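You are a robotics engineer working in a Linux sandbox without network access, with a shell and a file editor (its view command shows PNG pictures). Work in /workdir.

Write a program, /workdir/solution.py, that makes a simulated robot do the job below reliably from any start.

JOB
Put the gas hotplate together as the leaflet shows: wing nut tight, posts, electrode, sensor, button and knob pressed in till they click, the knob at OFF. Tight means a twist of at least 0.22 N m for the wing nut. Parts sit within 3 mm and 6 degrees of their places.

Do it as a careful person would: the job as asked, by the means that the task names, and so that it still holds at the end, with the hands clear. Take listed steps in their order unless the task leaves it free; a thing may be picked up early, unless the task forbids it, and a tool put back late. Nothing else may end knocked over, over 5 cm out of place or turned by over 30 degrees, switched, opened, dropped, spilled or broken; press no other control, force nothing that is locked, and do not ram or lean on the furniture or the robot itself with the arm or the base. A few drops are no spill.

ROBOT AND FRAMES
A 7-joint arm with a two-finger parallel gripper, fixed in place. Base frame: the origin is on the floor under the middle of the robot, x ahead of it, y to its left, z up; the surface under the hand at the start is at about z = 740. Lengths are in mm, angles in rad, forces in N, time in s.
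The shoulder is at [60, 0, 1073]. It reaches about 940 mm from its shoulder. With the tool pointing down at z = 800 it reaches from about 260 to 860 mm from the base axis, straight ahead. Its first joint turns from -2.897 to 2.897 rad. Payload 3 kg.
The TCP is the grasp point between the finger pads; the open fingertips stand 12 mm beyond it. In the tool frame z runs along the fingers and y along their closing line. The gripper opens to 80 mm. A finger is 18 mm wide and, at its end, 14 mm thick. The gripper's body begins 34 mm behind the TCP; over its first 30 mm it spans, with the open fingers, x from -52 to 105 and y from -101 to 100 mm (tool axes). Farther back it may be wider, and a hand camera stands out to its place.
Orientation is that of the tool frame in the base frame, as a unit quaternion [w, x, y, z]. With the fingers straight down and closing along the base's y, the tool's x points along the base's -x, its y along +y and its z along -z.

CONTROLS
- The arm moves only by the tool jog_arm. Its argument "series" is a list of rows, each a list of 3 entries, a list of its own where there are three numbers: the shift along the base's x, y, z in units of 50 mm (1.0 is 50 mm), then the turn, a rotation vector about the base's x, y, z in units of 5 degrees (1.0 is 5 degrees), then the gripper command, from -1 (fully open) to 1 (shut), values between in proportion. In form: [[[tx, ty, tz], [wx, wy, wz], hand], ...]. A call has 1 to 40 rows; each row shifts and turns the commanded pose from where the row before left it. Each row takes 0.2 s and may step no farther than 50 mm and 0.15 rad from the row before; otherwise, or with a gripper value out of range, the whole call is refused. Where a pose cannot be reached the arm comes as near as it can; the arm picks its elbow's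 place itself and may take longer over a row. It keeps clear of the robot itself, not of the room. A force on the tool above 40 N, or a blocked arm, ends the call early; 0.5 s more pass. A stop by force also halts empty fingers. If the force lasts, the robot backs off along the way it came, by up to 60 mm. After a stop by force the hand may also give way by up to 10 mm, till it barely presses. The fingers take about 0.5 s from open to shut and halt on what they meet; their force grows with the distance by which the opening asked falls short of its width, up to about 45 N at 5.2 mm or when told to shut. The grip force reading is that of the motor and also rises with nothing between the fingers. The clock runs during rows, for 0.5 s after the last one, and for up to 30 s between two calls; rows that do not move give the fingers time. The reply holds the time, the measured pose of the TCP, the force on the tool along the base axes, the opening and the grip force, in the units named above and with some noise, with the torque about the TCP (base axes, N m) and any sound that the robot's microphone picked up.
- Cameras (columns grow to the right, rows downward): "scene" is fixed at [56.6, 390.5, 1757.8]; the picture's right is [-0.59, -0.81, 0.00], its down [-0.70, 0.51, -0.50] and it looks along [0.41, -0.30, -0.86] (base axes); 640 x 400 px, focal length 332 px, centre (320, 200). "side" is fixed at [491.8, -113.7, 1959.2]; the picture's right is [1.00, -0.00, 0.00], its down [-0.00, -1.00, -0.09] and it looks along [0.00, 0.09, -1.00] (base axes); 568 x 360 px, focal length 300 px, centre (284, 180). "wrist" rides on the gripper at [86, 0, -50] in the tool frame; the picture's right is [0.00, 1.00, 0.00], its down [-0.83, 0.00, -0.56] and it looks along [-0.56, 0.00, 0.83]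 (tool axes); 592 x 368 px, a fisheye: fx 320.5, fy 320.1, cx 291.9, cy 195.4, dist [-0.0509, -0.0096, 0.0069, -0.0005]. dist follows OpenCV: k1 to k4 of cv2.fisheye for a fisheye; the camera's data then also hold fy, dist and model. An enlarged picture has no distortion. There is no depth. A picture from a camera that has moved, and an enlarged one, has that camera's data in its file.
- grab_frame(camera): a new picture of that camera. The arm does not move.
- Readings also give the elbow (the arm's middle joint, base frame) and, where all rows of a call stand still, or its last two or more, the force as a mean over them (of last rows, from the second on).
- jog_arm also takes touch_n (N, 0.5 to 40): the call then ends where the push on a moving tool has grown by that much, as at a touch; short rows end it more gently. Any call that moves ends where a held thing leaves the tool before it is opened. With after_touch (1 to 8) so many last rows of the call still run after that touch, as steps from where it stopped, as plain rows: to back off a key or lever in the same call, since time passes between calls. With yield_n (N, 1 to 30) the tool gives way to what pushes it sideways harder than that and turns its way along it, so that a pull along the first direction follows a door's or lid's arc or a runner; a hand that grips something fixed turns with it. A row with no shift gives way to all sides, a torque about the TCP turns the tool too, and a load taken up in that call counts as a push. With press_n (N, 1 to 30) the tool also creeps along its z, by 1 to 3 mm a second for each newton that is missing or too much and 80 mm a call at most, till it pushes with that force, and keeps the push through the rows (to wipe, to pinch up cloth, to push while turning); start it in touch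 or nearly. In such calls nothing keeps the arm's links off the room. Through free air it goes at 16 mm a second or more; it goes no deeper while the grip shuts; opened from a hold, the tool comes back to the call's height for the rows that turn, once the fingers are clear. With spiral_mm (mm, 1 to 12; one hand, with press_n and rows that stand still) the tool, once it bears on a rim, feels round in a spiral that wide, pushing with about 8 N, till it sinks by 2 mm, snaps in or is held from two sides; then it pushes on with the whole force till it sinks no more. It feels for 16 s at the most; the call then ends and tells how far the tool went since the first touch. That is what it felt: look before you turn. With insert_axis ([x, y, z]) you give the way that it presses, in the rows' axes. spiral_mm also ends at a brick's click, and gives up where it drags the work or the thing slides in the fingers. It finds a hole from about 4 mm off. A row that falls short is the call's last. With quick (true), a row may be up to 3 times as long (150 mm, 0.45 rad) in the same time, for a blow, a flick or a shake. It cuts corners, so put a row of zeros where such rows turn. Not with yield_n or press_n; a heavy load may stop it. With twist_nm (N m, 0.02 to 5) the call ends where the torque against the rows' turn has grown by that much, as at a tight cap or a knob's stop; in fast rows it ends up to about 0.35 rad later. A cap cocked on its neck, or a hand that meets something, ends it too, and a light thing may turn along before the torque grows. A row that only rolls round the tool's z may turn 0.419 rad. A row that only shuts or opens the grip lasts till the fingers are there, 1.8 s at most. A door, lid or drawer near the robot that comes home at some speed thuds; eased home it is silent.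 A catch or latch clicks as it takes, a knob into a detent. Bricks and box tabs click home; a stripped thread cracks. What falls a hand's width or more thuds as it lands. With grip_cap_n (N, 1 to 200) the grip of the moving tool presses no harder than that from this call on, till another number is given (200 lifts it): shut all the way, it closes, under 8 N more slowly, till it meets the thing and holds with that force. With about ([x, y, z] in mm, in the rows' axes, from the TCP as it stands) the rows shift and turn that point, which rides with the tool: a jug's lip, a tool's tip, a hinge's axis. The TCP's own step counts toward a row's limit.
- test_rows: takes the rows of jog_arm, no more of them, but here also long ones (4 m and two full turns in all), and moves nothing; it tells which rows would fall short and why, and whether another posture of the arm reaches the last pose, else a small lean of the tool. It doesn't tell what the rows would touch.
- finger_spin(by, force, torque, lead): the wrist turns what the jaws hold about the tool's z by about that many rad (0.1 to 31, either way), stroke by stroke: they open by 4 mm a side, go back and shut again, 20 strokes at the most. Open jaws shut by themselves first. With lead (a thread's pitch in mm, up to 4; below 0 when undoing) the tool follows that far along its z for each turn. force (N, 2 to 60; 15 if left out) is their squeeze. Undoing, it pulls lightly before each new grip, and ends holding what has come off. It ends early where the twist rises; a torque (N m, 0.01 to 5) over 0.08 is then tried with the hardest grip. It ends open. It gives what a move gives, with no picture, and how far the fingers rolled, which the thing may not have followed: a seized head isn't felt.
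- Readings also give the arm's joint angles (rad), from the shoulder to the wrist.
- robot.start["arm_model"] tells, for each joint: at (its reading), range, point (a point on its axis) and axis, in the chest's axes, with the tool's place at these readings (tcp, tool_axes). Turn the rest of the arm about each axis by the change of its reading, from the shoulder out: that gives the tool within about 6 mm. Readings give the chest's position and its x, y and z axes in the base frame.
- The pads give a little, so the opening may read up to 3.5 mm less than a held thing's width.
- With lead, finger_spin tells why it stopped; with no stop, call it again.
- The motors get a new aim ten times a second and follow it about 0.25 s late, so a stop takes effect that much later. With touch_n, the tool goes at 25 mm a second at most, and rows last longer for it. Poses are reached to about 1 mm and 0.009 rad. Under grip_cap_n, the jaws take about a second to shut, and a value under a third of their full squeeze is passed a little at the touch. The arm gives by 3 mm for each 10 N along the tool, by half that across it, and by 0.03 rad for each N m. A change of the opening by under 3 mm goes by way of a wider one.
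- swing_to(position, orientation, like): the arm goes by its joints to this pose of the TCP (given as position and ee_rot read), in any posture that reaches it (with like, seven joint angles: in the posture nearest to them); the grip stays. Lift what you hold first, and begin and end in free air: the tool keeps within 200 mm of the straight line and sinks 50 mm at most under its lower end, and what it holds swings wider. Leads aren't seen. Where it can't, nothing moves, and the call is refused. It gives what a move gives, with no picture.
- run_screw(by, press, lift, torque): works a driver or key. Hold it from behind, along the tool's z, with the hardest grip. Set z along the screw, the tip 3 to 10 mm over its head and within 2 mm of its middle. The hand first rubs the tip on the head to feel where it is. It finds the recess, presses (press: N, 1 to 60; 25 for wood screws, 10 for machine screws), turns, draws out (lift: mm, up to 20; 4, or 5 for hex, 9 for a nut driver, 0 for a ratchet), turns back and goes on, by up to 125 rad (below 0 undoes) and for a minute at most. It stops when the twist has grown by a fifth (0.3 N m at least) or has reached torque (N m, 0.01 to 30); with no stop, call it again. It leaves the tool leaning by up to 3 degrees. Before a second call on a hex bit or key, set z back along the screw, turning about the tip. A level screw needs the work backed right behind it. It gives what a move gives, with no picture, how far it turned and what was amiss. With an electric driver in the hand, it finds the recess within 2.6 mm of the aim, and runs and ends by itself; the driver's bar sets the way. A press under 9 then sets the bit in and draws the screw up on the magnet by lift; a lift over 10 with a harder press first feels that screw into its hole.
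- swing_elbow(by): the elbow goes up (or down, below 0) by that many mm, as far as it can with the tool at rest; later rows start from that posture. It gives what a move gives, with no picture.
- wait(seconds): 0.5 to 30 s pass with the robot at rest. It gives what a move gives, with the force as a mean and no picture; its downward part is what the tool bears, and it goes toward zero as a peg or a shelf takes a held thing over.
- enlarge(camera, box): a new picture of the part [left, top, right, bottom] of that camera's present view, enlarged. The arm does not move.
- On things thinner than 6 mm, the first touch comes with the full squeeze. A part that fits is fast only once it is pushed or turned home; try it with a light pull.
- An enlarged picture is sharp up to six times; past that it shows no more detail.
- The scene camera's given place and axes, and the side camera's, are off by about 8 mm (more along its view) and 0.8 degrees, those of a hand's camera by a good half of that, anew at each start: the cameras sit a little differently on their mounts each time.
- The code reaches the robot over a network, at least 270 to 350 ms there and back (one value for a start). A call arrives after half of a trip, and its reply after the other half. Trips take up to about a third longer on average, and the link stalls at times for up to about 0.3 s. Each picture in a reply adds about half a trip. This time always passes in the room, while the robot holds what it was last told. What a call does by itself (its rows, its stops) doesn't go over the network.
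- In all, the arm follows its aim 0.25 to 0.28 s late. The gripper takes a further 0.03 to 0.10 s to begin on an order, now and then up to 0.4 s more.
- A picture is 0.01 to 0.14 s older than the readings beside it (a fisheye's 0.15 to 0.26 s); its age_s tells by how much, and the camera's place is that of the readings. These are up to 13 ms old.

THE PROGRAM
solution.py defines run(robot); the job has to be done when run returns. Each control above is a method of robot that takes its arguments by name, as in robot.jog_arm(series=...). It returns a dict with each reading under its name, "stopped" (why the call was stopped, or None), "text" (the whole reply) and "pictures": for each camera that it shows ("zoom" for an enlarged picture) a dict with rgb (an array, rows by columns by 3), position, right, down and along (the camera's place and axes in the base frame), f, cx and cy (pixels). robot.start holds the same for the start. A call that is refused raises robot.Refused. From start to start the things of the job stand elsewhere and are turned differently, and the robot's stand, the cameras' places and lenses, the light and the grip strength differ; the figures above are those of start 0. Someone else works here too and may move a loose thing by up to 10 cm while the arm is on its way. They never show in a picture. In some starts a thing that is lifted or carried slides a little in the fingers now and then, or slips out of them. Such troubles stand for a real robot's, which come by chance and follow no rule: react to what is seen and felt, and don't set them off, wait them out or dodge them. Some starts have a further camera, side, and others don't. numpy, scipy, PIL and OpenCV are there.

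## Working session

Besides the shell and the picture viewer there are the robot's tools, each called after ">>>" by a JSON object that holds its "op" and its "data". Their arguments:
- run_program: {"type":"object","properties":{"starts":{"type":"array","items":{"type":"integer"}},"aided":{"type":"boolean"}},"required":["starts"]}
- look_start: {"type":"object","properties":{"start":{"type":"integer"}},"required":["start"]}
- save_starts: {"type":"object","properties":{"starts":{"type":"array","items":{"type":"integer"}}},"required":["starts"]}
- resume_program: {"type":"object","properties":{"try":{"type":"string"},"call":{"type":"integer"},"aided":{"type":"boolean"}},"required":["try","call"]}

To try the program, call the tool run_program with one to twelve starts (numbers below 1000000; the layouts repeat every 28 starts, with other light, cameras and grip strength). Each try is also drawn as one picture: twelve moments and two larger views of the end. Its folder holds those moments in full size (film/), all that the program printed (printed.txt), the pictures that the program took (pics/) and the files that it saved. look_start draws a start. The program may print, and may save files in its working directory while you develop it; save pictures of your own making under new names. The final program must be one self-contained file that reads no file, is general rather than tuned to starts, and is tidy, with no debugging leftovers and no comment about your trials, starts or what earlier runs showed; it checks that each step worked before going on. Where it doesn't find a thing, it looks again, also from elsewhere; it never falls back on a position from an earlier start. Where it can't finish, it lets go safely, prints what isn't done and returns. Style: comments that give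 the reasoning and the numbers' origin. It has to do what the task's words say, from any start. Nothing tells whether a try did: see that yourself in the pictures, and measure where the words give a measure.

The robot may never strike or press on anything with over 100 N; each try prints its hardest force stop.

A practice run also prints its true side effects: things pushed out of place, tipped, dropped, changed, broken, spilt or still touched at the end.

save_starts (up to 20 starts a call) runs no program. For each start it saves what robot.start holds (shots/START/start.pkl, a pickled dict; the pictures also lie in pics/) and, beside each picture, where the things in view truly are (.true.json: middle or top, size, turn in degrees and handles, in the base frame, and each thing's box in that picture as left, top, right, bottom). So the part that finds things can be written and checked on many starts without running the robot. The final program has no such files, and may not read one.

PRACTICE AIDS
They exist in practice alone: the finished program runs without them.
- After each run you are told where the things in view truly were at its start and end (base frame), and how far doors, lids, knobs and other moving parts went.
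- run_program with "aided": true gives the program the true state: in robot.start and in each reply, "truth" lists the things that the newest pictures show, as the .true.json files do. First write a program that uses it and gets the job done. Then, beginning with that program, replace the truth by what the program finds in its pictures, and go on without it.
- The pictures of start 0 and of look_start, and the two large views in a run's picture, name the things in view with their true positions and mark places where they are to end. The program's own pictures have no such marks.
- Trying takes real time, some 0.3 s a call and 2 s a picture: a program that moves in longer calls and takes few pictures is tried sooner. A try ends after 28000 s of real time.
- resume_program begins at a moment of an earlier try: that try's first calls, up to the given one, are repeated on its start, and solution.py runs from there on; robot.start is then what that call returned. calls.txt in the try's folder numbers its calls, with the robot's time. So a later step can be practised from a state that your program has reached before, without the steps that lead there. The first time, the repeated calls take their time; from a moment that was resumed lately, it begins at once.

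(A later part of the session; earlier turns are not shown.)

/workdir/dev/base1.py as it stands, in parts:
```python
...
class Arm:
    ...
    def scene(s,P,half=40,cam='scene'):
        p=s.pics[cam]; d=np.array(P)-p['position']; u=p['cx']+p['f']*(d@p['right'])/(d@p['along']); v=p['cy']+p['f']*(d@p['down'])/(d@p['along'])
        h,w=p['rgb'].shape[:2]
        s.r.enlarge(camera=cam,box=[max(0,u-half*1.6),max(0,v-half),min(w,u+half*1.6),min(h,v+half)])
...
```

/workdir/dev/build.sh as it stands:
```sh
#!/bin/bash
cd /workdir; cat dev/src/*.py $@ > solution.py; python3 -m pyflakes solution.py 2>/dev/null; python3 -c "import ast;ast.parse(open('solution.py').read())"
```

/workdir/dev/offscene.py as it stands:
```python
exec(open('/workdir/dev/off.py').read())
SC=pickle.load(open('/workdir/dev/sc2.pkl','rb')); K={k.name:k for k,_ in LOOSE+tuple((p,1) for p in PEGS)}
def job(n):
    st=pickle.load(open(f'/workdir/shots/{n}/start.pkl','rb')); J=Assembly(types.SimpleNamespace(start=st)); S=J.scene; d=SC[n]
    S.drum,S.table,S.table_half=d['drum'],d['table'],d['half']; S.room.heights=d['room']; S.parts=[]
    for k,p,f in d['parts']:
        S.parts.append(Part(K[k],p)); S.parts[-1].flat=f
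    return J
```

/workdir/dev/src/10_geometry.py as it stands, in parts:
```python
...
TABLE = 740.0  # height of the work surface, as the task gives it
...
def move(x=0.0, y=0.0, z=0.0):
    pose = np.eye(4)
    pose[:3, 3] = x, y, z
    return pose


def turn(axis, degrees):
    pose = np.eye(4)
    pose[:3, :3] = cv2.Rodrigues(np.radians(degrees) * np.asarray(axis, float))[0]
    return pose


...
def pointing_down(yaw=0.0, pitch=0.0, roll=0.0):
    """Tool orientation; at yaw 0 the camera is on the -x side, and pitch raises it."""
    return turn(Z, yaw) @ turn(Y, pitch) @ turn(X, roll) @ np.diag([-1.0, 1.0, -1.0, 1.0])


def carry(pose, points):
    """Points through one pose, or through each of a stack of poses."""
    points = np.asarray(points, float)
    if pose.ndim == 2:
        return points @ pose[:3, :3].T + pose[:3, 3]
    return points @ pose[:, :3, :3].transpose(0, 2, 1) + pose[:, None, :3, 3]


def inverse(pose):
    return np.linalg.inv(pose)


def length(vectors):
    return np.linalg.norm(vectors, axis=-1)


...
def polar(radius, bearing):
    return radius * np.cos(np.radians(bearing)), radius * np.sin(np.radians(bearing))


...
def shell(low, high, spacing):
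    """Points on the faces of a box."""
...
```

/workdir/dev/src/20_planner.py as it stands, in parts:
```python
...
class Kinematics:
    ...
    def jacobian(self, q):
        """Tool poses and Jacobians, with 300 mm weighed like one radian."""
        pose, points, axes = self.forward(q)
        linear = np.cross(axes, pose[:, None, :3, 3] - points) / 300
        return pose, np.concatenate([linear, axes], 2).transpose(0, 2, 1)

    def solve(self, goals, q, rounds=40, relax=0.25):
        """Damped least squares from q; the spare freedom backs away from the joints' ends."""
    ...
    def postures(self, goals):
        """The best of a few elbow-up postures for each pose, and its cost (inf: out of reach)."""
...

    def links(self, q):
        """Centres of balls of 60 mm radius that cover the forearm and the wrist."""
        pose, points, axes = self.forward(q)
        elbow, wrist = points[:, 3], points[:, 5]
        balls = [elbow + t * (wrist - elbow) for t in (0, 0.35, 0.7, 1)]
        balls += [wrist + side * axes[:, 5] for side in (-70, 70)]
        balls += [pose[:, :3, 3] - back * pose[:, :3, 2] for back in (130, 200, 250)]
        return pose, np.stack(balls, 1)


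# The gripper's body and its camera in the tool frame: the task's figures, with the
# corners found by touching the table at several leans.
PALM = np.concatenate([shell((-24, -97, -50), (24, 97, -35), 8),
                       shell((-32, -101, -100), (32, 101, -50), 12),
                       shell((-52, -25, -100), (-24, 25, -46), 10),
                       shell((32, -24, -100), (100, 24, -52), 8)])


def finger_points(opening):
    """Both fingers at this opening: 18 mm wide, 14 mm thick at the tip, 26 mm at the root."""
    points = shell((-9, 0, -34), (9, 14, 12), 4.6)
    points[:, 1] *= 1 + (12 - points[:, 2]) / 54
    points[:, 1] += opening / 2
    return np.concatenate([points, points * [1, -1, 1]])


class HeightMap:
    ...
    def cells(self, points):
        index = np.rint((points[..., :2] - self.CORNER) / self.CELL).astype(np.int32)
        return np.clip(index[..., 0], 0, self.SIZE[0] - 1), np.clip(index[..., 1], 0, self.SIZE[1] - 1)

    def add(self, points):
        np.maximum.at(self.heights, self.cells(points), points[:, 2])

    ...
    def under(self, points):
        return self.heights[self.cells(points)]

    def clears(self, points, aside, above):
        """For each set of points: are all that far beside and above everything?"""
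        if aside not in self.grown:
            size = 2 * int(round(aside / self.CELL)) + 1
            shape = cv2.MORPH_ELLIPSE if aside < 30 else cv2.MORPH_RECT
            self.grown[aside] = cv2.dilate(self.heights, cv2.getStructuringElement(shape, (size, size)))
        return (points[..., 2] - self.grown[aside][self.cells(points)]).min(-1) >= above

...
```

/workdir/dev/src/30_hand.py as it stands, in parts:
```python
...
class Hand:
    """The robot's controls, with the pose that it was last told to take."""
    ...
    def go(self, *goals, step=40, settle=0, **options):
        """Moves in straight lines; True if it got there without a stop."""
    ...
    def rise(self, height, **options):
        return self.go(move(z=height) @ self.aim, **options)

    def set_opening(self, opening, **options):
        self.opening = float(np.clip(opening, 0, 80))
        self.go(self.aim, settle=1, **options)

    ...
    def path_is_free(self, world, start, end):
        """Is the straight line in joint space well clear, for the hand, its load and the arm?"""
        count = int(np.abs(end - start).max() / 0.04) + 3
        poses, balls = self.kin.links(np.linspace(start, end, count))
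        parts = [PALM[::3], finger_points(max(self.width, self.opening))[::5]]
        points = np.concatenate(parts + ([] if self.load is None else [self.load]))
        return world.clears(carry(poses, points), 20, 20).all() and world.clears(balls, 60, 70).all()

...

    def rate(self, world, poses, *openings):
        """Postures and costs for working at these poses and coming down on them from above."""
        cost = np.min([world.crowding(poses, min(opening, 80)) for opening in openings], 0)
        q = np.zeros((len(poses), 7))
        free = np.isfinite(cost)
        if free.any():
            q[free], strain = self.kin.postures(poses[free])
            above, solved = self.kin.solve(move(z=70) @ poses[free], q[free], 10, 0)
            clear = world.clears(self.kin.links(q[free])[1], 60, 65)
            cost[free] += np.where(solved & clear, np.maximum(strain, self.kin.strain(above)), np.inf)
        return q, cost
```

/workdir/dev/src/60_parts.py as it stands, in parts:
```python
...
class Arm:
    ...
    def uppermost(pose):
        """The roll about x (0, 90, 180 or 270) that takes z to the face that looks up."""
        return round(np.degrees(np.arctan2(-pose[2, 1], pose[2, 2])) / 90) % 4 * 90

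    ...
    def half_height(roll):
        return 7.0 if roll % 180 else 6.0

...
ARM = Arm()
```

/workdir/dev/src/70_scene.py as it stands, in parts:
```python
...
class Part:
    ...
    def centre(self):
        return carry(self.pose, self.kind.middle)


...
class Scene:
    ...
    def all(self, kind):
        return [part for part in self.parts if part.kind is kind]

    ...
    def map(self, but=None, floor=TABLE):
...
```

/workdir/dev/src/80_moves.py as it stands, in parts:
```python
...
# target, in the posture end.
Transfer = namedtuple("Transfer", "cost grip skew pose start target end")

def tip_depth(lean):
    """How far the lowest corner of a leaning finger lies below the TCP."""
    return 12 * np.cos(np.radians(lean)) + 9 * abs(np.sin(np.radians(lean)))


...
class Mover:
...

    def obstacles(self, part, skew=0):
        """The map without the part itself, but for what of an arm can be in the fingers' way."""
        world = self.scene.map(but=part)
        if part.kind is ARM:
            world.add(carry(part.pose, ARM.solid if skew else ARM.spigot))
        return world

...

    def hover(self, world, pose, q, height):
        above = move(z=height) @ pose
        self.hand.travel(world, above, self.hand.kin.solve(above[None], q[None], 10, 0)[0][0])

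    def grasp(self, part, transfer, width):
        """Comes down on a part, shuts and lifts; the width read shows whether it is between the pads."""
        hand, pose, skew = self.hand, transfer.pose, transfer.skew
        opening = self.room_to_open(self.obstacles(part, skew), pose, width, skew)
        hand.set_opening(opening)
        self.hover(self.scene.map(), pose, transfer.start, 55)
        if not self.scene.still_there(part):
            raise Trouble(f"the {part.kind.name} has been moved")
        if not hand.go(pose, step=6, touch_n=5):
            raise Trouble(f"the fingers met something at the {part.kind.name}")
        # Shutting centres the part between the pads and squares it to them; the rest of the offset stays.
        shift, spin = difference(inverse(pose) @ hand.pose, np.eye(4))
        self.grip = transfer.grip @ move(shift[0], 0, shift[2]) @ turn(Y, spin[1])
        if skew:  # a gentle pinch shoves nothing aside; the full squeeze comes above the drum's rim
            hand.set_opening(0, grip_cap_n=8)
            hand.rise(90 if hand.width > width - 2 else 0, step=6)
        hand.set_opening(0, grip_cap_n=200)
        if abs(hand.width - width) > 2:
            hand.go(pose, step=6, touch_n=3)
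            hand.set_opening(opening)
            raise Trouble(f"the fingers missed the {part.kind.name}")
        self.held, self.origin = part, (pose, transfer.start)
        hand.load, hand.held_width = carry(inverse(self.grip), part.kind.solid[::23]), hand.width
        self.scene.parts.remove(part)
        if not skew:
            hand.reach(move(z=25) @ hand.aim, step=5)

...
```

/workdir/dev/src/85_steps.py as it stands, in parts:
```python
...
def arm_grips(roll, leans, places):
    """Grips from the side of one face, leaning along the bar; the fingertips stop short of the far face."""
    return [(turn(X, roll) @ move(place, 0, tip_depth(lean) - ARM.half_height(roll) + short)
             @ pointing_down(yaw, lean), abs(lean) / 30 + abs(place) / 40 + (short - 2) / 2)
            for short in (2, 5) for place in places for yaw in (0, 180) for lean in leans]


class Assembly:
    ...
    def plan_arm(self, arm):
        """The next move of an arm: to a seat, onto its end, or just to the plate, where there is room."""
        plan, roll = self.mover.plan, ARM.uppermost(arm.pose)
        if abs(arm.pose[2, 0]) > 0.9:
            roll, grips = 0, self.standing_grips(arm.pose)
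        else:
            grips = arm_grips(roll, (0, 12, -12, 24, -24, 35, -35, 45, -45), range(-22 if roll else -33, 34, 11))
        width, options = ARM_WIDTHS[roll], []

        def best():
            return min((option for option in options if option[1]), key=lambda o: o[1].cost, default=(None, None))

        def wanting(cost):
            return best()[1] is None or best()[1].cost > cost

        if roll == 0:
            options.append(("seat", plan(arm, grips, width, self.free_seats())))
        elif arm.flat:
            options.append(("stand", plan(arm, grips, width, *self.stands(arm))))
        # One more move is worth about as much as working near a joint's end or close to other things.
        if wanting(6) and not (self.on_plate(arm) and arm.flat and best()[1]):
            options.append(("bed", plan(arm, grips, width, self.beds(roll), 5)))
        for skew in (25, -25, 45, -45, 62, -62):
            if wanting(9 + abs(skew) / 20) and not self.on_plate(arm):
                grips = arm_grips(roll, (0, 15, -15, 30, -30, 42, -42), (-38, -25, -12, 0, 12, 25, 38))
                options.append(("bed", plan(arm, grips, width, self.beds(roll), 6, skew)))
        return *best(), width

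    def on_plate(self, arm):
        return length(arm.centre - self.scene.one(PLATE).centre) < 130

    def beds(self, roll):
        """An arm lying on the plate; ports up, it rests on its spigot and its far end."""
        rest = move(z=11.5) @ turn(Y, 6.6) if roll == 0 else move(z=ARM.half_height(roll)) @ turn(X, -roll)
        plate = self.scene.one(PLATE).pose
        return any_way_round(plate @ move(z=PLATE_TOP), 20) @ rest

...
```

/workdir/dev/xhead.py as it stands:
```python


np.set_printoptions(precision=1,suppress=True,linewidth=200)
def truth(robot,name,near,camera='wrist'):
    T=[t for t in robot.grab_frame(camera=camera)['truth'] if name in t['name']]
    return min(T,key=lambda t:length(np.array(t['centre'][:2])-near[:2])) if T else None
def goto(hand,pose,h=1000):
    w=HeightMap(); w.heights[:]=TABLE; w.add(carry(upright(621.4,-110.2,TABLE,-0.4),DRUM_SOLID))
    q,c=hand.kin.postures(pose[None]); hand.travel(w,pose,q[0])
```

```bash
cd /workdir; python3 - <<'E'
def sub(f,a,b):
    s=open(f).read(); assert a in s,(f,a); open(f,'w').write(s.replace(a,b))
f='dev/src/20_planner.py'
sub(f,'''        """Centres of balls of 60 mm radius that cover the forearm and the wrist."""''','''        """Tool poses, and points on the undersides of balls that cover the forearm and the wrist."""''')
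sub(f,'''        return pose, np.stack(balls, 1)
''','''        bowl = [(*polar(55 * np.cos(dip), bearing), -55 * np.sin(dip))
                for dip, step in ((0, 30), (0.55, 36), (1.1, 72), (1.57, 360)) for bearing in range(0, 360, step)]
        return pose, (np.stack(balls, 1)[:, :, None] + bowl).reshape(len(q), -1, 3)
''')
sub(f,'''            shape = cv2.MORPH_ELLIPSE if aside < 30 else cv2.MORPH_RECT
            self.grown[aside] = cv2.dilate(self.heights, cv2.getStructuringElement(shape, (size, size)))
''','''            self.grown[aside] = cv2.dilate(self.heights, cv2.getStructuringElement(cv2.MORPH_ELLIPSE, (size, size)))
''')
f='dev/src/30_hand.py'
sub(f,"world.clears(balls, 60, 70).all()","world.clears(balls, 20, 20).all()")
sub(f,"world.clears(self.kin.links(q[free])[1], 60, 65)","world.clears(self.kin.links(q[free])[1], 10, 10)")
E
cat > /tmp/t3.py <<'E'
exec(open('/workdir/dev/offscene.py').read())
rng=np.random.default_rng(0)
def agil(H,q): return np.linalg.svd(H.kin.jacobian(q)[1],compute_uv=False)[:,-1]
for n,c in ((3,(175,39)),(7,(167,-110)),(9,(-104,-234)),(9,(80,-425)),(7,(85,-152)),(10,(33,-408)),(10,(-102,-134)),(5,(158,-280)),(9,(161,-279))):
    J=job(n); S=J.scene; H=J.hand; t0=time.time()
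    arm=min(S.all(ARM),key=lambda a:length(carry(inverse(S.drum),a.centre)[:2]-c)); roll=ARM.uppermost(arm.pose)
    print(n,c,'R',np.hypot(arm.centre[0]-60,arm.centre[1]).round())
    W=S.map(); F=arm.pose@turn(X,roll); hh=ARM.half_height(roll); res=[]
    for op in (20,26,34,44,56,68,80):
        N=6000; par=rng.uniform([-46,-70,-50,-12,-1,1.5],[46,70,50,12,1,6],(N,6)); par[:,4]*=op/2-8; flip=rng.integers(0,2,N)*180
        P=np.tile(np.eye(4),(N,1,1)); P[:,:3,:3]=Rotation.from_euler('ZYX',np.c_[par[:,1]+flip,par[:,2],par[:,3]],degrees=True).as_matrix()@np.diag([-1,1,-1.])
        tips=np.array([(x,y*(op/2+14),12) for x in (-9,9) for y in (-1,1)]); T=carry(P,tips)
        P[:,2,3]=-T[...,2].min(1)-hh+par[:,5]; P[:,0,3]=par[:,0]; P[:,:2,3]+=par[:,4:5]*P[:,:2,1]
        shut=carry(P,np.array([(x,y*6,12) for y in (-1,1) for x in (-9,9)]))[...,2].reshape(N,2,2).min(2).max(1)
        ok=shut<hh-5; P=F@P[ok]; par=par[ok]
        ok=W.clears(carry(P,finger_points(op)),2,.8); P=P[ok]; par=par[ok]
        if not len(P): continue
        pal=carry(P,PALM); m=np.where(W.clears(pal,10,7),10,np.where(W.clears(pal,6,3),6,np.where(W.clears(pal,4,2),4,0))); ok=m>0; P=P[ok]; par=par[ok]; m=m[ok]
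        if not len(P): continue
        q,cst=H.kin.postures(P); q,sol=H.kin.solve(P,q,3,0); ag=agil(H,q); room=np.minimum(q-H.kin.low,H.kin.high-q).min(1); ok=sol&(room>.08)&W.clears(H.kin.links(q)[1],10,10)
        res+=[(m[k],ag[k],op,*par[k]) for k in np.nonzero(ok)[0]]
    res=np.array(res).reshape(-1,9); print('  n',len(res),'agile',(res[:,1]>.07).sum(),'m6',((res[:,1]>.07)&(res[:,0]>=6)).sum(),'m10',((res[:,1]>.07)&(res[:,0]>=10)).sum(),'t%.0f'%(time.time()-t0))
    for r in sorted(res,key=lambda r:-(r[0]/100+min(r[1],.15)))[:3]: print('     m%d ag%.3f op%d place%.0f skew%.0f pitch%.0f roll%.0f off%.0f h%.1f'%tuple(r))
E
python3 /tmp/t3.py
```

```text
3 (175, 39) R 731.0
  n 1 agile 1 m6 1 m10 0 t2
     m6 ag0.079 op80 place22 skew-61 pitch20 roll-1 off-9 h4.2
7 (167, -110) R 817.0
  n 2 agile 0 m6 0 m10 0 t5
     m6 ag0.057 op68 place-41 skew-57 pitch13 roll-2 off14 h2.8
     m6 ag0.001 op80 place-37 skew-65 pitch11 roll6 off8 h2.5
9 (-104, -234) R 619.0
  n 30 agile 30 m6 24 m10 17 t2
     m10 ag0.278 op44 place-38 skew-17 pitch45 roll-6 off11 h4.8
     m10 ag0.295 op44 place-39 skew-37 pitch-28 roll10 off-12 h2.2
     m10 ag0.292 op56 place-22 skew-44 pitch-32 roll7 off-13 h3.3
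9 (80, -425) R 871.0
  n 5 agile 2 m6 2 m10 0 t12
     m6 ag0.078 op56 place10 skew27 pitch30 roll-3 off14 h2.9
     m6 ag0.078 op56 place15 skew13 pitch32 roll-7 off14 h3.1
     m4 ag0.033 op44 place-1 skew33 pitch25 roll-4 off4 h5.2
7 (85, -152) R 751.0
  n 8 agile 6 m6 3 m10 3 t2
     m10 ag0.176 op80 place-20 skew-59 pitch26 roll5 off7 h4.3
     m10 ag0.101 op80 place46 skew-35 pitch6 roll3 off-16 h3.6
     m10 ag0.090 op44 place-31 skew-50 pitch30 roll3 off1 h3.3
10 (33, -408) R 747.0
  n 19 agile 16 m6 14 m10 4 t3
     m10 ag0.224 op68 place42 skew-63 pitch0 roll-4 off11 h1.8
     m10 ag0.237 op80 place-44 skew53 pitch-31 roll7 off-30 h1.8
     m10 ag0.147 op68 place-20 skew-61 pitch22 roll6 off2 h2.5
10 (-102, -134) R 499.0
  n 5 agile 5 m6 4 m10 2 t1
     m10 ag0.281 op68 place-20 skew60 pitch25 roll6 off-7 h1.6
     m10 ag0.298 op80 place4 skew57 pitch26 roll4 off-4 h2.5
     m6 ag0.247 op68 place-38 skew51 pitch23 roll4 off-13 h3.2
5 (158, -280) R 848.0
  n 81 agile 68 m6 53 m10 32 t9
     m10 ag0.156 op34 place15 skew-18 pitch34 roll4 off1 h5.0
     m10 ag0.190 op44 place-29 skew-48 pitch29 roll3 off-3 h4.4
     m10 ag0.224 op56 place14 skew-36 pitch27 roll7 off-4 h3.8
9 (161, -279) R 881.0
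  n 13 agile 9 m6 7 m10 3 t13
     m10 ag0.181 op34 place-42 skew-16 pitch28 roll2 off-4 h3.7
     m10 ag0.163 op56 place-30 skew47 pitch24 roll4 off-3 h4.2
     m10 ag0.138 op44 place-45 skew-21 pitch23 roll-1 off-12 h4.3
```

```bash
cd /workdir; python3 - <<'E'
def sub(f,a,b):
    s=open(f).read(); assert a in s,(f,a); open(f,'w').write(s.replace(a,b))
f='dev/src/20_planner.py'
sub(f,'''    def links(self, q):''','''    def spare_reach(self, goals):
        """How much farther the arm could stretch at each pose, whatever the joints' ends."""
        shoulder, elbow, wrist = self.points[[1, 3, 5]]
        offset, seen = carry(inverse(self.tool), wrist), carry(inverse(goals), shoulder[None])[:, 0]
        needed = np.hypot(length(seen[:, :2]) - length(offset[:2]), seen[:, 2] - offset[2])
        return length(elbow - shoulder) + length(wrist - elbow) - needed

    def links(self, q):''')
sub(f,'''    """Both fingers at this opening: 18 mm wide, 14 mm thick at the tip, 26 mm at the root."""
    points = shell((-9, 0, -34), (9, 14, 12), 4.6)
    points[:, 1] *= 1 + (12 - points[:, 2]) / 54
    points[:, 1] += opening / 2
    return np.concatenate([points, points * [1, -1, 1]])
''','''    """Both fingers at this opening, or at each of several."""
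    points = FINGER + np.multiply.outer(opening, Y)[..., None, :] / 2
    return np.concatenate([points, points * [1, -1, 1]], -2)
''')
sub(f,'''                       shell((32, -24, -100), (100, 24, -52), 8)])
''','''                       shell((32, -24, -100), (100, 24, -52), 8)])
# A finger is 18 mm wide, 14 mm thick at the tip and 26 mm at the root.
FINGER = shell((-9, 0, -34), (9, 14, 12), 4.7)
FINGER[:, 1] *= 1 + (12 - FINGER[:, 2]) / 54
''')
s=open(f).read()
a=s.index('    def clears(self')
s=s[:a]+'''    def headroom(self, points, aside):
        """For each set of points: its least height above all that is within that distance to the side."""
        if aside not in self.grown:
            size = 2 * int(round(aside / self.CELL)) + 1
            self.grown[aside] = cv2.dilate(self.heights, cv2.getStructuringElement(cv2.MORPH_ELLIPSE, (size, size)))
        return (points[..., 2] - self.grown[aside][self.cells(points)]).min(-1)

    def clears(self, points, aside, above):
        return self.headroom(points, aside) >= above

    def crowding(self, poses, opening):
        """Cost of the hand's nearness to things at each pose (inf: too near)."""
        fingers = carry(poses, finger_points(opening))
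        cost = np.where(self.clears(fingers, 2, 0.8), 2.0 * ~self.clears(fingers, 4, 0.8), np.inf)
        free = np.isfinite(cost)
        if free.any():
            palm = carry(poses[free], PALM)
            extra = 3.0 * ~self.clears(palm, 10, 7) + 1.0 * ~self.clears(palm, 20, 7)
            cost[free] += np.where(self.clears(palm, 6, 3), extra, np.inf)
        return cost


'''
open(f,'w').write(s)
f='dev/src/30_hand.py'
sub(f,'''    def rate(self, world, poses, *openings):''','''    def rate(self, world, poses, opening):''')
sub(f,'''        cost = np.min([world.crowding(poses, min(opening, 80)) for opening in openings], 0)
''','''        cost = world.crowding(poses, np.minimum(opening, 80))
''')

f='dev/src/80_moves.py'
s=open(f).read()
a=s.index('    def obstacles(self, part'); b=s.index('    def hover(self')
s=s[:a]+'''    def obstacles(self, part):
        """The map without the part itself; only an arm's spigot can be in the hand's way."""
        world = self.scene.map(but=part)
        if part.kind is ARM:
            world.add(carry(part.pose, ARM.spigot))
        return world

    def plan(self, part, grips, width, targets, surcharge=0.0):
        """The easiest pair of a grip and a target, or None if the hand has no room for any."""
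        grips, costs = (np.array(column) for column in zip(*grips))
        world, poses = self.obstacles(part), part.pose @ grips
        starts, effort = self.hand.rate(world, poses, width + 9)
        best = self.pair(part, grips, poses, starts, costs + effort, width, targets, surcharge)[0]
        return best and best._replace(opening=self.room_to_open(world, best.pose, width))

    def pair(self, part, grips, poses, starts, costs, width, targets, surcharge):
        """Adds to each grip's cost that of its easiest target; returns the best transfer and its grip's index."""
        world, best, index = self.scene.map(but=part), None, None
        costs = costs + 0.2 * length(starts - self.hand.q)
        for k in np.argsort(costs)[:60]:
            if not costs[k] + np.min(surcharge) + 0.7 < (best.cost if best else np.inf):
                break
            ends, total = self.hand.rate(world, targets @ grips[k], width + 9)
            total += costs[k] + surcharge + 0.15 * length(ends - starts[k])
            j = total.argmin()
            if total[j] < (best.cost if best else np.inf):
                best, index = Transfer(total[j], grips[k], poses[k], starts[k], targets[j], ends[j]), k
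        return best, index

    def plan_askew(self, arm, width, targets, surcharge):
        """For an arm that is hemmed in or far out: the fingers come down askew and off centre.

        Shutting then sweeps the bar to the middle and into line, from up to about 60 degrees off.
        Few such poses are free, so the best of many random ones are improved step by step.
        """
        roll, kin = ARM.uppermost(arm.pose), self.hand.kin
        bar, half = arm.pose @ turn(X, roll), ARM.half_height(roll)
        world, others = self.scene.map(), self.scene.map(but=arm)
        outline = carry(turn(X, -roll), ARM.solid[::40])

        def build(choices):
            place, skew, pitch, tip, offset, lift, opening, side = choices.T
            poses, grips = np.tile(np.eye(4), (2, len(choices), 1, 1))
            for stack, angles in ((poses, (skew + 180 * (side > 0), pitch, tip)),
                                  (grips, (180 * (side > 0), pitch, 0 * tip))):
                stack[:, :3, :3] = Rotation.from_euler("ZYX", np.stack(angles, 1), True).as_matrix() * [-1, 1, -1]
            slope = np.abs(poses[:, 2, 1])
            height = tip_depth(pitch) + slope * (opening / 2 + 14) + lift - half
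            poses[:, :3, 3] = grips[:, :3, 3] = np.stack([place, 0 * place, height], 1)
            poses[:, :2, 3] += (offset * (opening / 2 - 8))[:, None] * poses[:, :2, 1]
            bite = 2 * half - lift - slope * (opening / 2 + 20)  # how far the higher pad reaches down the bar
            touch = np.abs(place) + 9 / np.cos(np.radians(skew)) + 6 * np.abs(np.tan(np.radians(skew)))
            swept = carry(bar @ poses @ inverse(grips), outline + 3 * Z)
            cost = (np.abs(skew) / 25 + np.abs(offset) * opening / 30 + np.abs(tip) / 8 + np.abs(pitch) / 40
                    + np.maximum(8 - bite, 0) ** 2 / 4 + np.maximum(touch - 42, 0) ** 2 / 20
                    + 6 * (swept[..., 2] < others.under(swept)).mean(1))
            shutting = carry(bar @ poses, np.concatenate([finger_points(opening * k)[:, ::5] for k in (0.3, 0.65)], 1))
            cost += 20 * ~others.clears(shutting, 0, 0)
            return bar @ poses, turn(X, roll) @ grips, opening, cost

        def score(choices):
            poses, _, opening, cost = build(choices)
            fingers, palm = carry(poses, finger_points(opening)[:, ::2]), carry(poses, PALM[::2])
            for points, aside, above, toll in ((fingers, 2, 1, 10), (fingers, 4, 1, 2), (palm, 6, 3, 10), (palm, 10, 7, 3)):
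                lack = np.maximum(above - world.headroom(points, aside), 0)
                cost += toll * ((lack > 0) + lack / 50)
            return cost + np.maximum(30 - kin.spare_reach(poses), 0) ** 2 / 80

        low, high = np.array([(-44, -66, -50, -10, -1, 1.5, 20, -1), (44, 66, 50, 10, 1, 7, 80, 1)])
        choices = np.random.uniform(low, high, (16, 1000, 8))
        choices = np.concatenate([batch[np.argsort(score(batch))[:8]] for batch in choices])
        for spread in np.geomspace(0.15, 0.02, 20):
            noise = np.random.normal(0, spread, (8, *choices.shape)) * (np.arange(8) > 0)[:, None, None]
            trials = np.clip(choices + noise * (high - low), low, high)
            scores = score(trials.reshape(-1, 8)).reshape(8, -1)
            choices = trials[scores.argmin(0), np.arange(len(choices))]
        poses, grips, openings, costs = build(choices)
        starts, effort = self.hand.rate(world, poses, openings)
        best, k = self.pair(arm, grips, poses, starts, np.where(costs < 20, costs + effort, np.inf),
                            width, targets, surcharge)
        self.debug = best and (choices[k], costs[k], effort[k], np.isfinite(effort).sum())
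        return best and best._replace(opening=openings[k], askew=True)

    @staticmethod
    def room_to_open(world, pose, width):
        """The widest of a few openings that crowds the fingers no more than the narrowest."""
        openings = np.minimum(width + np.array([26, 18, 13, 9]), 80)
        return openings[world.crowding(np.array([pose] * 4), openings).argmin()]

'''+s[b:]
s=s.replace('''Transfer = namedtuple("Transfer", "cost grip skew pose start target end")''','''Transfer = namedtuple("Transfer", "cost grip pose start target end opening askew", defaults=(80, False))''')
s=s.replace('''        hand, pose, skew = self.hand, transfer.pose, transfer.skew
        opening = self.room_to_open(self.obstacles(part, skew), pose, width, skew)
        hand.set_opening(opening)
''','''        hand, pose = self.hand, transfer.pose
        hand.set_opening(transfer.opening)
''')
s=s.replace('''        if skew:  # a gentle''','''        if transfer.askew:  # a gentle''').replace('''grip_cap_n=8''','grip_cap_n=6').replace('''            hand.set_opening(opening)
            raise''','''            hand.set_opening(transfer.opening)
            raise''').replace("        if not skew:\n","        if not transfer.askew:\n")
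open(f,'w').write(s)
f='dev/src/85_steps.py'
sub(f,'''        for skew in (25, -25, 45, -45, 62, -62):
            if wanting(9 + abs(skew) / 20) and not self.on_plate(arm):
                grips = arm_grips(roll, (0, 15, -15, 30, -30, 42, -42), (-38, -25, -12, 0, 12, 25, 38))
                options.append(("bed", plan(arm, grips, width, self.beds(roll), 6, skew)))
''','''        if wanting(10) and not self.on_plate(arm):
            options.append(("bed", self.mover.plan_askew(arm, width, self.beds(roll), 6)))
''')
E
cat > /tmp/t3.py <<'E'
exec(open('/workdir/dev/offscene.py').read())
C=((3,(175,39)),(7,(167,-110)),(9,(-104,-234)),(9,(80,-425)),(7,(85,-152)),(10,(33,-408)),(10,(-102,-134)),(5,(158,-280)),(9,(161,-279)),(2,(-68,-184)))
for n,c in C[int(sys.argv[1])::2]:
    J=job(n); S=J.scene; H=J.hand
    arm=min(S.all(ARM),key=lambda a:length(carry(inverse(S.drum),a.centre)[:2]-c)); roll=ARM.uppermost(arm.pose)
    for rep in range(2):
        t0=time.time(); T=J.mover.plan_askew(arm,12,J.beds(roll),0)
        print(n,c,T and ('%.1f'%T.cost,J.mover.debug[0].round(1),np.round(J.mover.debug[1:],1),'spare %.0f'%H.kin.spare_reach(T.pose[None])[0]),'t%.0f'%(time.time()-t0))
E
export OMP_NUM_THREADS=1 OPENBLAS_NUM_THREADS=1; (python3 /tmp/t3.py 0 > /tmp/o1 & python3 /tmp/t3.py 1 > /tmp/o2; wait); cat /tmp/o1 /tmp/o2
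```

```text
3 (175, 39) ('9.2', array([ 15.6, -52.1,  14.5,   1. ,  -0.1,   6.3,  79.9,   0.6]), array([3.3, 5.2, 9. ]), 'spare 23') t7
3 (175, 39) ('8.9', array([ 11.8, -53.4,  16. ,  -1.4,   0. ,   5.1,  77.1,   0.6]), array([2.9, 5.3, 6. ]), 'spare 22') t8
9 (-104, -234) ('9.0', array([-25.7,  -7.7,  40. ,  -1.4,   0.8,   5.1,  61.8,   0.3]), array([4. , 4.1, 9. ]), 'spare 266') t7
9 (-104, -234) ('7.2', array([-29.7,  -7.9, -29.8,   2.8,  -0.7,   6.5,  55.6,  -0.2]), array([ 4.8,  1.6, 12. ]), 'spare 261') t7
7 (85, -152) ('9.1', array([-16.8, -58.4,  21.1,  -0.6,  -0.2,   7. ,  79.3,  -0.1]), array([ 6.2,  2.3, 25. ]), 'spare 21') t8
7 (85, -152) ('11.0', array([-21.1, -52.4,  22.1,   3.9,  -0. ,   4.6,  67.2,  -0.9]), array([ 6.4,  4. , 37. ]), 'spare 26') t8
10 (-102, -134) ('7.9', array([ 1.7, 63.7, 25.9,  2.5, -0.1,  4.2, 79. ,  0.4]), array([ 6.3,  1. , 38. ]), 'spare 294') t8
10 (-102, -134) ('7.9', array([-1.4, 61.7, 22.6,  4.6, -0.2,  1.6, 79.8,  0.2]), array([ 6.2,  1. , 50. ]), 'spare 311') t8
9 (161, -279) ('5.5', array([-34.2,   4.9,  30. ,  -1.8,  -0.7,   4.7,  77.5,   0.7]), array([ 3.1,  1.6, 43. ]), 'spare 24') t7
9 (161, -279) ('5.6', array([-34.9,   6.6,  28.4,   0.1,  -0.5,   4.3,  78.5,   0.7]), array([ 2.8,  1.8, 42. ]), 'spare 22') t7
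7 (167, -110) ('21.1', array([ 11.9, -59.4,  10.2, -10. ,   0.8,   2.7,  62.4,  -0.7]), array([13.2,  6.7,  1. ]), 'spare 16') t7
7 (167, -110) None t7
9 (80, -425) ('10.6', array([ 8. , 23.9, 29.4, -3.6,  0.7,  4.4, 80. ,  0.2]), array([ 4.7,  5. , 26. ]), 'spare 7') t7
9 (80, -425) ('10.4', array([16.8, 17.4, 33.2, -6.2,  0.8,  2.1, 75.5,  0.3]), array([ 4.6,  4.9, 22. ]), 'spare 8') t8
10 (33, -408) ('9.4', array([-1.6, 43.2, 48.4, -4.9,  0.6,  4.1, 72.7,  0.4]), array([ 5.5,  3. , 19. ]), 'spare 40') t7
10 (33, -408) ('9.2', array([-8.2, 46.1, 40.7, -7.1,  0.6,  2.2, 60.9,  0.4]), array([ 5.2,  3.1, 29. ]), 'spare 37') t8
5 (158, -280) ('5.2', array([ 19.6, -27.5,  37. ,   2.2,  -0.1,   5.1,  59.2,  -0.5]), array([  2.5,   1.9, 105. ]), 'spare 25') t8
5 (158, -280) ('5.2', array([ 19.2, -29.4,  37.9,   0.6,   0. ,   4.1,  67.5,  -0.6]), array([  2.2,   2.2, 105. ]), 'spare 23') t8
2 (-68, -184) ('4.4', array([-19.2, -54.4,  10.9,  -0.8,  -0.1,   4. ,  66.9,   0.1]), array([ 3.8,  0. , 87. ]), 'spare 264') t7
2 (-68, -184) ('4.9', array([-17.5, -45.5,  36.8,  -1.8,   0.2,   3.9,  58. ,   0.4]), array([ 4.4,  0. , 88. ]), 'spare 191') t7
```

```bash
cd /workdir; python3 - <<'E'
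def sub(f,a,b):
    s=open(f).read(); assert a in s,(f,a); open(f,'w').write(s.replace(a,b))
f='dev/src/80_moves.py'
sub(f,'''            shutting = carry(bar @ poses, np.concatenate([finger_points(opening * k)[:, ::5] for k in (0.3, 0.65)], 1))
            cost += 20 * ~others.clears(shutting, 0, 0)
''','''            shutting = np.concatenate([finger_points(opening * share, TIP) for share in (0, 0.33, 0.66)], 1)
            cost += 20 * ~others.clears(carry(bar @ poses, shutting), 0, 0)
''')
f='dev/src/20_planner.py'
sub(f,'''def finger_points(opening):
    """Both fingers at this opening, or at each of several."""
    points = FINGER + np''','''def finger_points(opening, finger=FINGER):
    """Both fingers at this opening, or at each of several."""
    points = finger + np''')
sub(f,'''FINGER[:, 1] *= 1 + (12 - FINGER[:, 2]) / 54
''','''FINGER[:, 1] *= 1 + (12 - FINGER[:, 2]) / 54
TIP = FINGER[FINGER[:, 2] == 12]
''')
E
cat > /tmp/t3.py <<'E'
exec(open('/workdir/dev/offscene.py').read())
C=((9,(-104,-234)),(7,(167,-110)))
for n,c in C[int(sys.argv[1])::2]:
    J=job(n); S=J.scene; H=J.hand
    arm=min(S.all(ARM),key=lambda a:length(carry(inverse(S.drum),a.centre)[:2]-c)); roll=ARM.uppermost(arm.pose)
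    S.parts=[p for p in S.parts if p.kind is not ARM or p is arm]
    for rep in range(5):
        t0=time.time(); T=J.mover.plan_askew(arm,12,J.beds(roll),0)
        print(n,c,T and ('%.1f'%T.cost,J.mover.debug[0].round(1),np.round(J.mover.debug[1:],1),'spare %.0f'%H.kin.spare_reach(T.pose[None])[0]),'t%.0f'%(time.time()-t0))
E
export OMP_NUM_THREADS=1 OPENBLAS_NUM_THREADS=1; (python3 /tmp/t3.py 0 > /tmp/o1 & python3 /tmp/t3.py 1 > /tmp/o2; wait); cat /tmp/o1 /tmp/o2
```

```text
9 (-104, -234) ('15.7', array([-2.8, 66. , 13.4, -6. ,  0.8,  6.2, 71.5, -0.3]), array([15.,  0.,  3.]), 'spare 224') t7
9 (-104, -234) ('13.8', array([-16.7,  58.9, -13.7,   5.1,  -0.2,   5.4,  70.4,   1. ]), array([9.9, 3.2, 2. ]), 'spare 212') t7
9 (-104, -234) ('12.6', array([ 1.3, 54.9, 27.6, -5.9,  0.2,  5.8, 61.1, -0.5]), array([10.,  2.,  7.]), 'spare 182') t6
9 (-104, -234) ('10.9', array([-9.4, 63.7, 39.2, -8.4,  0.6,  1.5, 80. , -0.8]), array([8.3, 2. , 5. ]), 'spare 218') t6
9 (-104, -234) None t6
7 (167, -110) ('20.7', array([-10. , -58.2,  11.1,  -6.2,   1. ,   5.6,  66.8,  -0.8]), array([12.5,  7.1,  1. ]), 'spare 10') t7
7 (167, -110) None t6
7 (167, -110) None t7
7 (167, -110) ('15.6', array([-21.8, -52.4,  13.6,  -6.3,   0.4,   2.5,  76.8,  -0.4]), array([6.4, 8. , 1. ]), 'spare 9') t7
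7 (167, -110) None t7
```

```bash
cd /workdir; cat > dev/x1.py <<'E'
def run(robot):
    hand=Hand(robot); hand.set_opening(0)
    for yaw,deps,x0 in ((0,(0,20,30,36,42,48,55,62,70,85,105),255),(180,(0,36,44,50,56,62,75),205)):
        goto(hand,move(x0,-480,900)@pointing_down(yaw))
        out=[]
        for d in deps:
            P=move(x0,-480,TABLE-d)@pointing_down(yaw)
            if not hand.go(P,step=8,touch_n=4): print('blocked',d,hand.pose[:3,3]); hand.rise(30); break
            hand.go(move(x=345-x0)@P,step=4,touch_n=2.5); out.append((round(TABLE-hand.pose[2,3],1),round(hand.pose[0,3],1)))
            hand.go(P,step=20)
        print(yaw,[(float(a),round(float(out[0][1]-b+9),1)) for a,b in out],out[0])
        hand.go(move(x0,-480,900)@pointing_down(yaw),step=20)
E
dev/build.sh dev/xhead.py dev/x1.py
```

```text
(no output)
```

>>> {"op": "run_program", "data": {"starts": [0], "aided": true}}

```text
start 0: the program ran to its end; ended at 150 s after 59 calls; force stops 0; side effects: none; picture: runs/025_start0/film.png
truly, at the start (base frame, mm): gas hotplate drum middle [583.0, -110.0, 784.0], turned -91.0 degrees; burner hub middle [386.0, 81.0, 754.0], turned -75.0 degrees; burner arm middle [395.0, -299.0, 747.0], turned 166.0 degrees; burner arm middle [626.0, -528.0, 747.0], turned 130.0 degrees; burner arm middle [798.0, -392.0, 747.0], turned -167.0 degrees; burner arm middle [352.0, -146.0, 747.0], turned 62.0 degrees; burner arm middle [587.0, -309.0, 762.0], turned -119.0 degrees; burner arm middle [736.0, -325.0, 751.0], turned 5.0 degrees; burner cover middle [393.0, 428.0, 745.0], turned -42.0 degrees; crepe plate middle [624.0, 279.0, 752.0], turned -93.0 degrees; wing nut middle [394.0, 238.0, 749.0], turned -71.0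 degrees; plate post middle [565.0, -444.0, 788.0], turned -94.0 degrees; plate post middle [609.0, -448.0, 788.0], turned -94.0 degrees; plate post middle [654.0, -451.0, 788.0], turned -94.0 degrees; spark electrode middle [520.0, -441.0, 776.0], turned -94.0 degrees; flame sensor middle [475.0, -438.0, 776.0], turned -94.0 degrees
truly, at the end (base frame, mm): gas hotplate drum middle [583.0, -110.0, 784.0], turned -91.0 degrees; burner hub middle [386.0, 81.0, 754.0], turned -75.0 degrees; burner arm middle [395.0, -299.0, 747.0], turned 166.0 degrees; burner arm middle [626.0, -528.0, 747.0], turned 130.0 degrees; burner arm middle [798.0, -392.0, 747.0], turned -167.0 degrees; burner arm middle [352.0, -146.0, 747.0], turned 62.0 degrees; burner arm middle [587.0, -309.0, 762.0], turned -119.0 degrees; burner arm middle [736.0, -325.0, 751.0], turned 5.0 degrees; burner cover middle [393.0, 428.0, 745.0], turned -42.0 degrees; crepe plate middle [624.0, 279.0, 752.0], turned -93.0 degrees; wing nut middle [394.0, 238.0, 749.0], turned -71.0 degrees; plate post middle [565.0, -444.0, 788.0], turned -94.0 degrees; plate post middle [609.0, -448.0, 788.0], turned -94.0 degrees; plate post middle [654.0, -451.0, 788.0], turned -94.0 degrees; gas knob middle [425.0, 326.0, 751.0], turned 32.0 degrees; red spark button middle [455.0, 63.0, 748.0], turned -90.0 degrees
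0 [(-0.6, 9.0), (20.7, 10.3), (30.4, 10.2), (35.2, 16.5), (42.0, 18.6), (48.8, 51.9), (54.8, 52.0), (62.0, 52.0), (70.4, 52.2), (84.0, 52.0), (105.3, 52.0)] (np.float64(-0.6), np.float64(321.0))
180 [(-0.4, 9.0), (36.7, 17.1), (44.2, 18.9), (49.4, 96.7), (56.3, 100.9), (61.8, 105.1), (75.6, 109.4)] (np.float64(-0.4), np.float64(321.2))
```

```bash
cd /workdir; cat > dev/x1.py <<'E'
def run(robot):
    hand=Hand(robot); hand.set_opening(0)
    for yaw,deps,x0 in ((0,(45,46.5),255),(8,(56,95),255),(-8,(56,),255),(16,(56,95),245),(30,(42,56,95),230),(55,(42,56,95),210),(90,(20,30,38,44,56,95),205),(165,(46,48,56,95),195),(145,(56,95),195),(-145,(56,),195)):
        goto(hand,move(x0,-480,860)@pointing_down(yaw))
        out=[]
        for d in deps:
            P=move(x0,-480,TABLE-d)@pointing_down(yaw)
            if not hand.go(P,step=8,touch_n=4): print('blocked',d,hand.pose[:3,3]); hand.rise(30); break
            hand.go(move(x=345-x0)@P,step=4,touch_n=2.5); out.append((round(float(TABLE-hand.pose[2,3]),1),round(float(330-hand.pose[0,3]),1)))
            hand.go(P,step=20)
        print(yaw,out)
        hand.go(move(x0,-480,860)@pointing_down(yaw),step=20)
E
dev/build.sh dev/xhead.py dev/x1.py
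```

```text
(no output)
```

>>> {"op": "run_program", "data": {"starts": [0]}}

```text
start 0: the program ran to its end; ended at 302 s after 100 calls; force stops 0; side effects: none; picture: runs/026_start0/film.png
truly, at the start (base frame, mm): gas hotplate drum middle [583.0, -110.0, 784.0], turned -91.0 degrees; burner hub middle [386.0, 81.0, 754.0], turned -75.0 degrees; burner arm middle [395.0, -299.0, 747.0], turned 166.0 degrees; burner arm middle [626.0, -528.0, 747.0], turned 130.0 degrees; burner arm middle [798.0, -392.0, 747.0], turned -167.0 degrees; burner arm middle [352.0, -146.0, 747.0], turned 62.0 degrees; burner arm middle [587.0, -309.0, 762.0], turned -119.0 degrees; burner arm middle [736.0, -325.0, 751.0], turned 5.0 degrees; burner cover middle [393.0, 428.0, 745.0], turned -42.0 degrees; crepe plate middle [624.0, 279.0, 752.0], turned -93.0 degrees; wing nut middle [394.0, 238.0, 749.0], turned -71.0 degrees; plate post middle [565.0, -444.0, 788.0], turned -94.0 degrees; plate post middle [609.0, -448.0, 788.0], turned -94.0 degrees; plate post middle [654.0, -451.0, 788.0], turned -94.0 degrees; spark electrode middle [520.0, -441.0, 776.0], turned -94.0 degrees; flame sensor middle [475.0, -438.0, 776.0], turned -94.0 degrees
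truly, at the end (base frame, mm): gas hotplate drum middle [583.0, -110.0, 784.0], turned -91.0 degrees; burner hub middle [386.0, 81.0, 754.0], turned -75.0 degrees; burner arm middle [395.0, -299.0, 747.0], turned 166.0 degrees; burner arm middle [626.0, -528.0, 747.0], turned 130.0 degrees; burner arm middle [798.0, -392.0, 747.0], turned -167.0 degrees; burner arm middle [352.0, -146.0, 747.0], turned 62.0 degrees; burner arm middle [587.0, -309.0, 762.0], turned -119.0 degrees; burner arm middle [736.0, -325.0, 751.0], turned 5.0 degrees; burner cover middle [393.0, 428.0, 745.0], turned -42.0 degrees; crepe plate middle [624.0, 279.0, 752.0], turned -93.0 degrees; wing nut middle [394.0, 238.0, 749.0], turned -71.0 degrees; plate post middle [565.0, -444.0, 788.0], turned -94.0 degrees; plate post middle [609.0, -448.0, 788.0], turned -94.0 degrees; plate post middle [654.0, -451.0, 788.0], turned -94.0 degrees; gas knob middle [425.0, 326.0, 751.0], turned 32.0 degrees; red spark button middle [455.0, 63.0, 748.0], turned -90.0 degrees
0 [(45.7, 52.2), (47.3, 52.1)]
8 [(56.0, 53.6), (94.6, 53.4)]
-8 [(55.8, 53.6)]
16 [(55.9, 54.3), (95.4, 54.3)]
30 [(41.4, 61.9), (55.7, 65.6), (94.7, 67.0)]
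55 [(41.7, 88.6), (55.7, 91.1), (95.1, 91.4)]
90 [(20.1, 22.9), (30.3, 23.9), (38.0, 95.8), (44.7, 100.6), (55.6, 100.5), (95.7, 99.1)]
165 [(46.6, 41.8), (47.2, 43.0), (57.1, 100.9), (93.4, 108.2)]
145 [(55.9, 88.3), (95.0, 96.4)]
-145 [(55.7, 88.4)]
```

```bash
cd /workdir
python3 - <<'E'
def sub(f,a,b):
    s=open(f).read(); assert a in s,(f,a); open(f,'w').write(s.replace(a,b))
f='dev/src/20_planner.py'
s=open(f).read()
a=s.index("# The gripper's body and its camera"); b=s.index('# A finger is 18')
s=s[:a]+'''# The gripper's body, its flange, the bracket behind and the camera in the tool frame: the task's
# figures, refined by touching the table's edge with each side.
PALM = np.concatenate([shell((-17, -96, -42), (17, 96, -34), 8), shell((-21, -101, -70), (21, 101, -42), 10),
                       shell((-24, -101, -100), (24, 101, -70), 15), shell((-30, -50, -110), (30, 50, -70), 15),
                       shell((-52, -16, -105), (-21, 16, -43), 10),
                       shell((21, -16, -60), (100, 16, -47), 8), shell((30, -14, -100), (109, 14, -62), 12)])
'''+s[b:]
s=s.replace("FINGER[:, 1] *= 1 + (12 - FINGER[:, 2]) / 54","FINGER[:, :2] *= 1 + (12 - FINGER[:, 2:]) / (320, 54)").replace("# A finger is 18 mm wide, 14 mm thick at the tip and 26 mm at the root.","# A finger is 18 x 14 mm at the tip and 21 x 26 mm at the root.")
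open(f,'w').write(s)
E
python3 -c "
exec(open('/workdir/dev/off.py').read()); print(len(PALM),len(FINGER))"
export OMP_NUM_THREADS=1 OPENBLAS_NUM_THREADS=1; (python3 /tmp/t3.py 0 > /tmp/o1 & python3 /tmp/t3.py 1 > /tmp/o2; wait); cat /tmp/o1 /tmp/o2
```

```text
1386 166
9 (-104, -234) ('10.0', array([-16.2,  57.2,  35.6,  -9.4,   0.3,   2.5,  66.5,  -1. ]), array([9.4, 0. , 3. ]), 'spare 208') t7
9 (-104, -234) ('10.1', array([-8.7, 61.3, 46.1, -7.2,  0.4,  4.2, 72.1, -0.6]), array([8.6, 1. , 2. ]), 'spare 195') t7
9 (-104, -234) ('13.9', array([-19.9,  55.6,  15.5,  -5.5,   0. ,   6.5,  72.5,  -0.9]), array([13.3,  0. ,  1. ]), 'spare 208') t7
9 (-104, -234) ('7.9', array([-10.1,  63.2,  34. ,  -6.5,   0.3,   3. ,  77.6,  -0.3]), array([7.3, 0. , 4. ]), 'spare 208') t6
9 (-104, -234) ('12.0', array([-9. , 64.7, 46.5, -5.7,  0.2,  5.3, 79.2, -0. ]), array([8.4, 3. , 4. ]), 'spare 193') t7
7 (167, -110) ('12.8', array([-20.5, -46.3,  10.7,  -1.8,   0.1,   4.1,  59.6,  -0.3]), array([2.5, 9.2, 2. ]), 'spare 5') t7
7 (167, -110) ('13.9', array([  9.1, -56.3,  10.2,  -5.8,   0.2,   3.4,  80. ,  -0.7]), array([6.4, 6.3, 5. ]), 'spare 17') t7
7 (167, -110) ('12.4', array([ -4.6, -51.5,   9.4,  -4.5,   0.1,   1.9,  68.1,  -0.7]), array([3. , 8.2, 3. ]), 'spare 8') t8
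7 (167, -110) ('12.4', array([-17.9, -47. ,   9.7,   2.9,   0.2,   3.5,  79.6,  -1. ]), array([3.1, 8.2, 1. ]), 'spare 6') t7
7 (167, -110) ('11.2', array([ 13.4, -54.9,   8.6,  -3.2,   0.2,   3.9,  79.2,  -0.5]), array([3.6, 6.5, 8. ]), 'spare 15') t8
```

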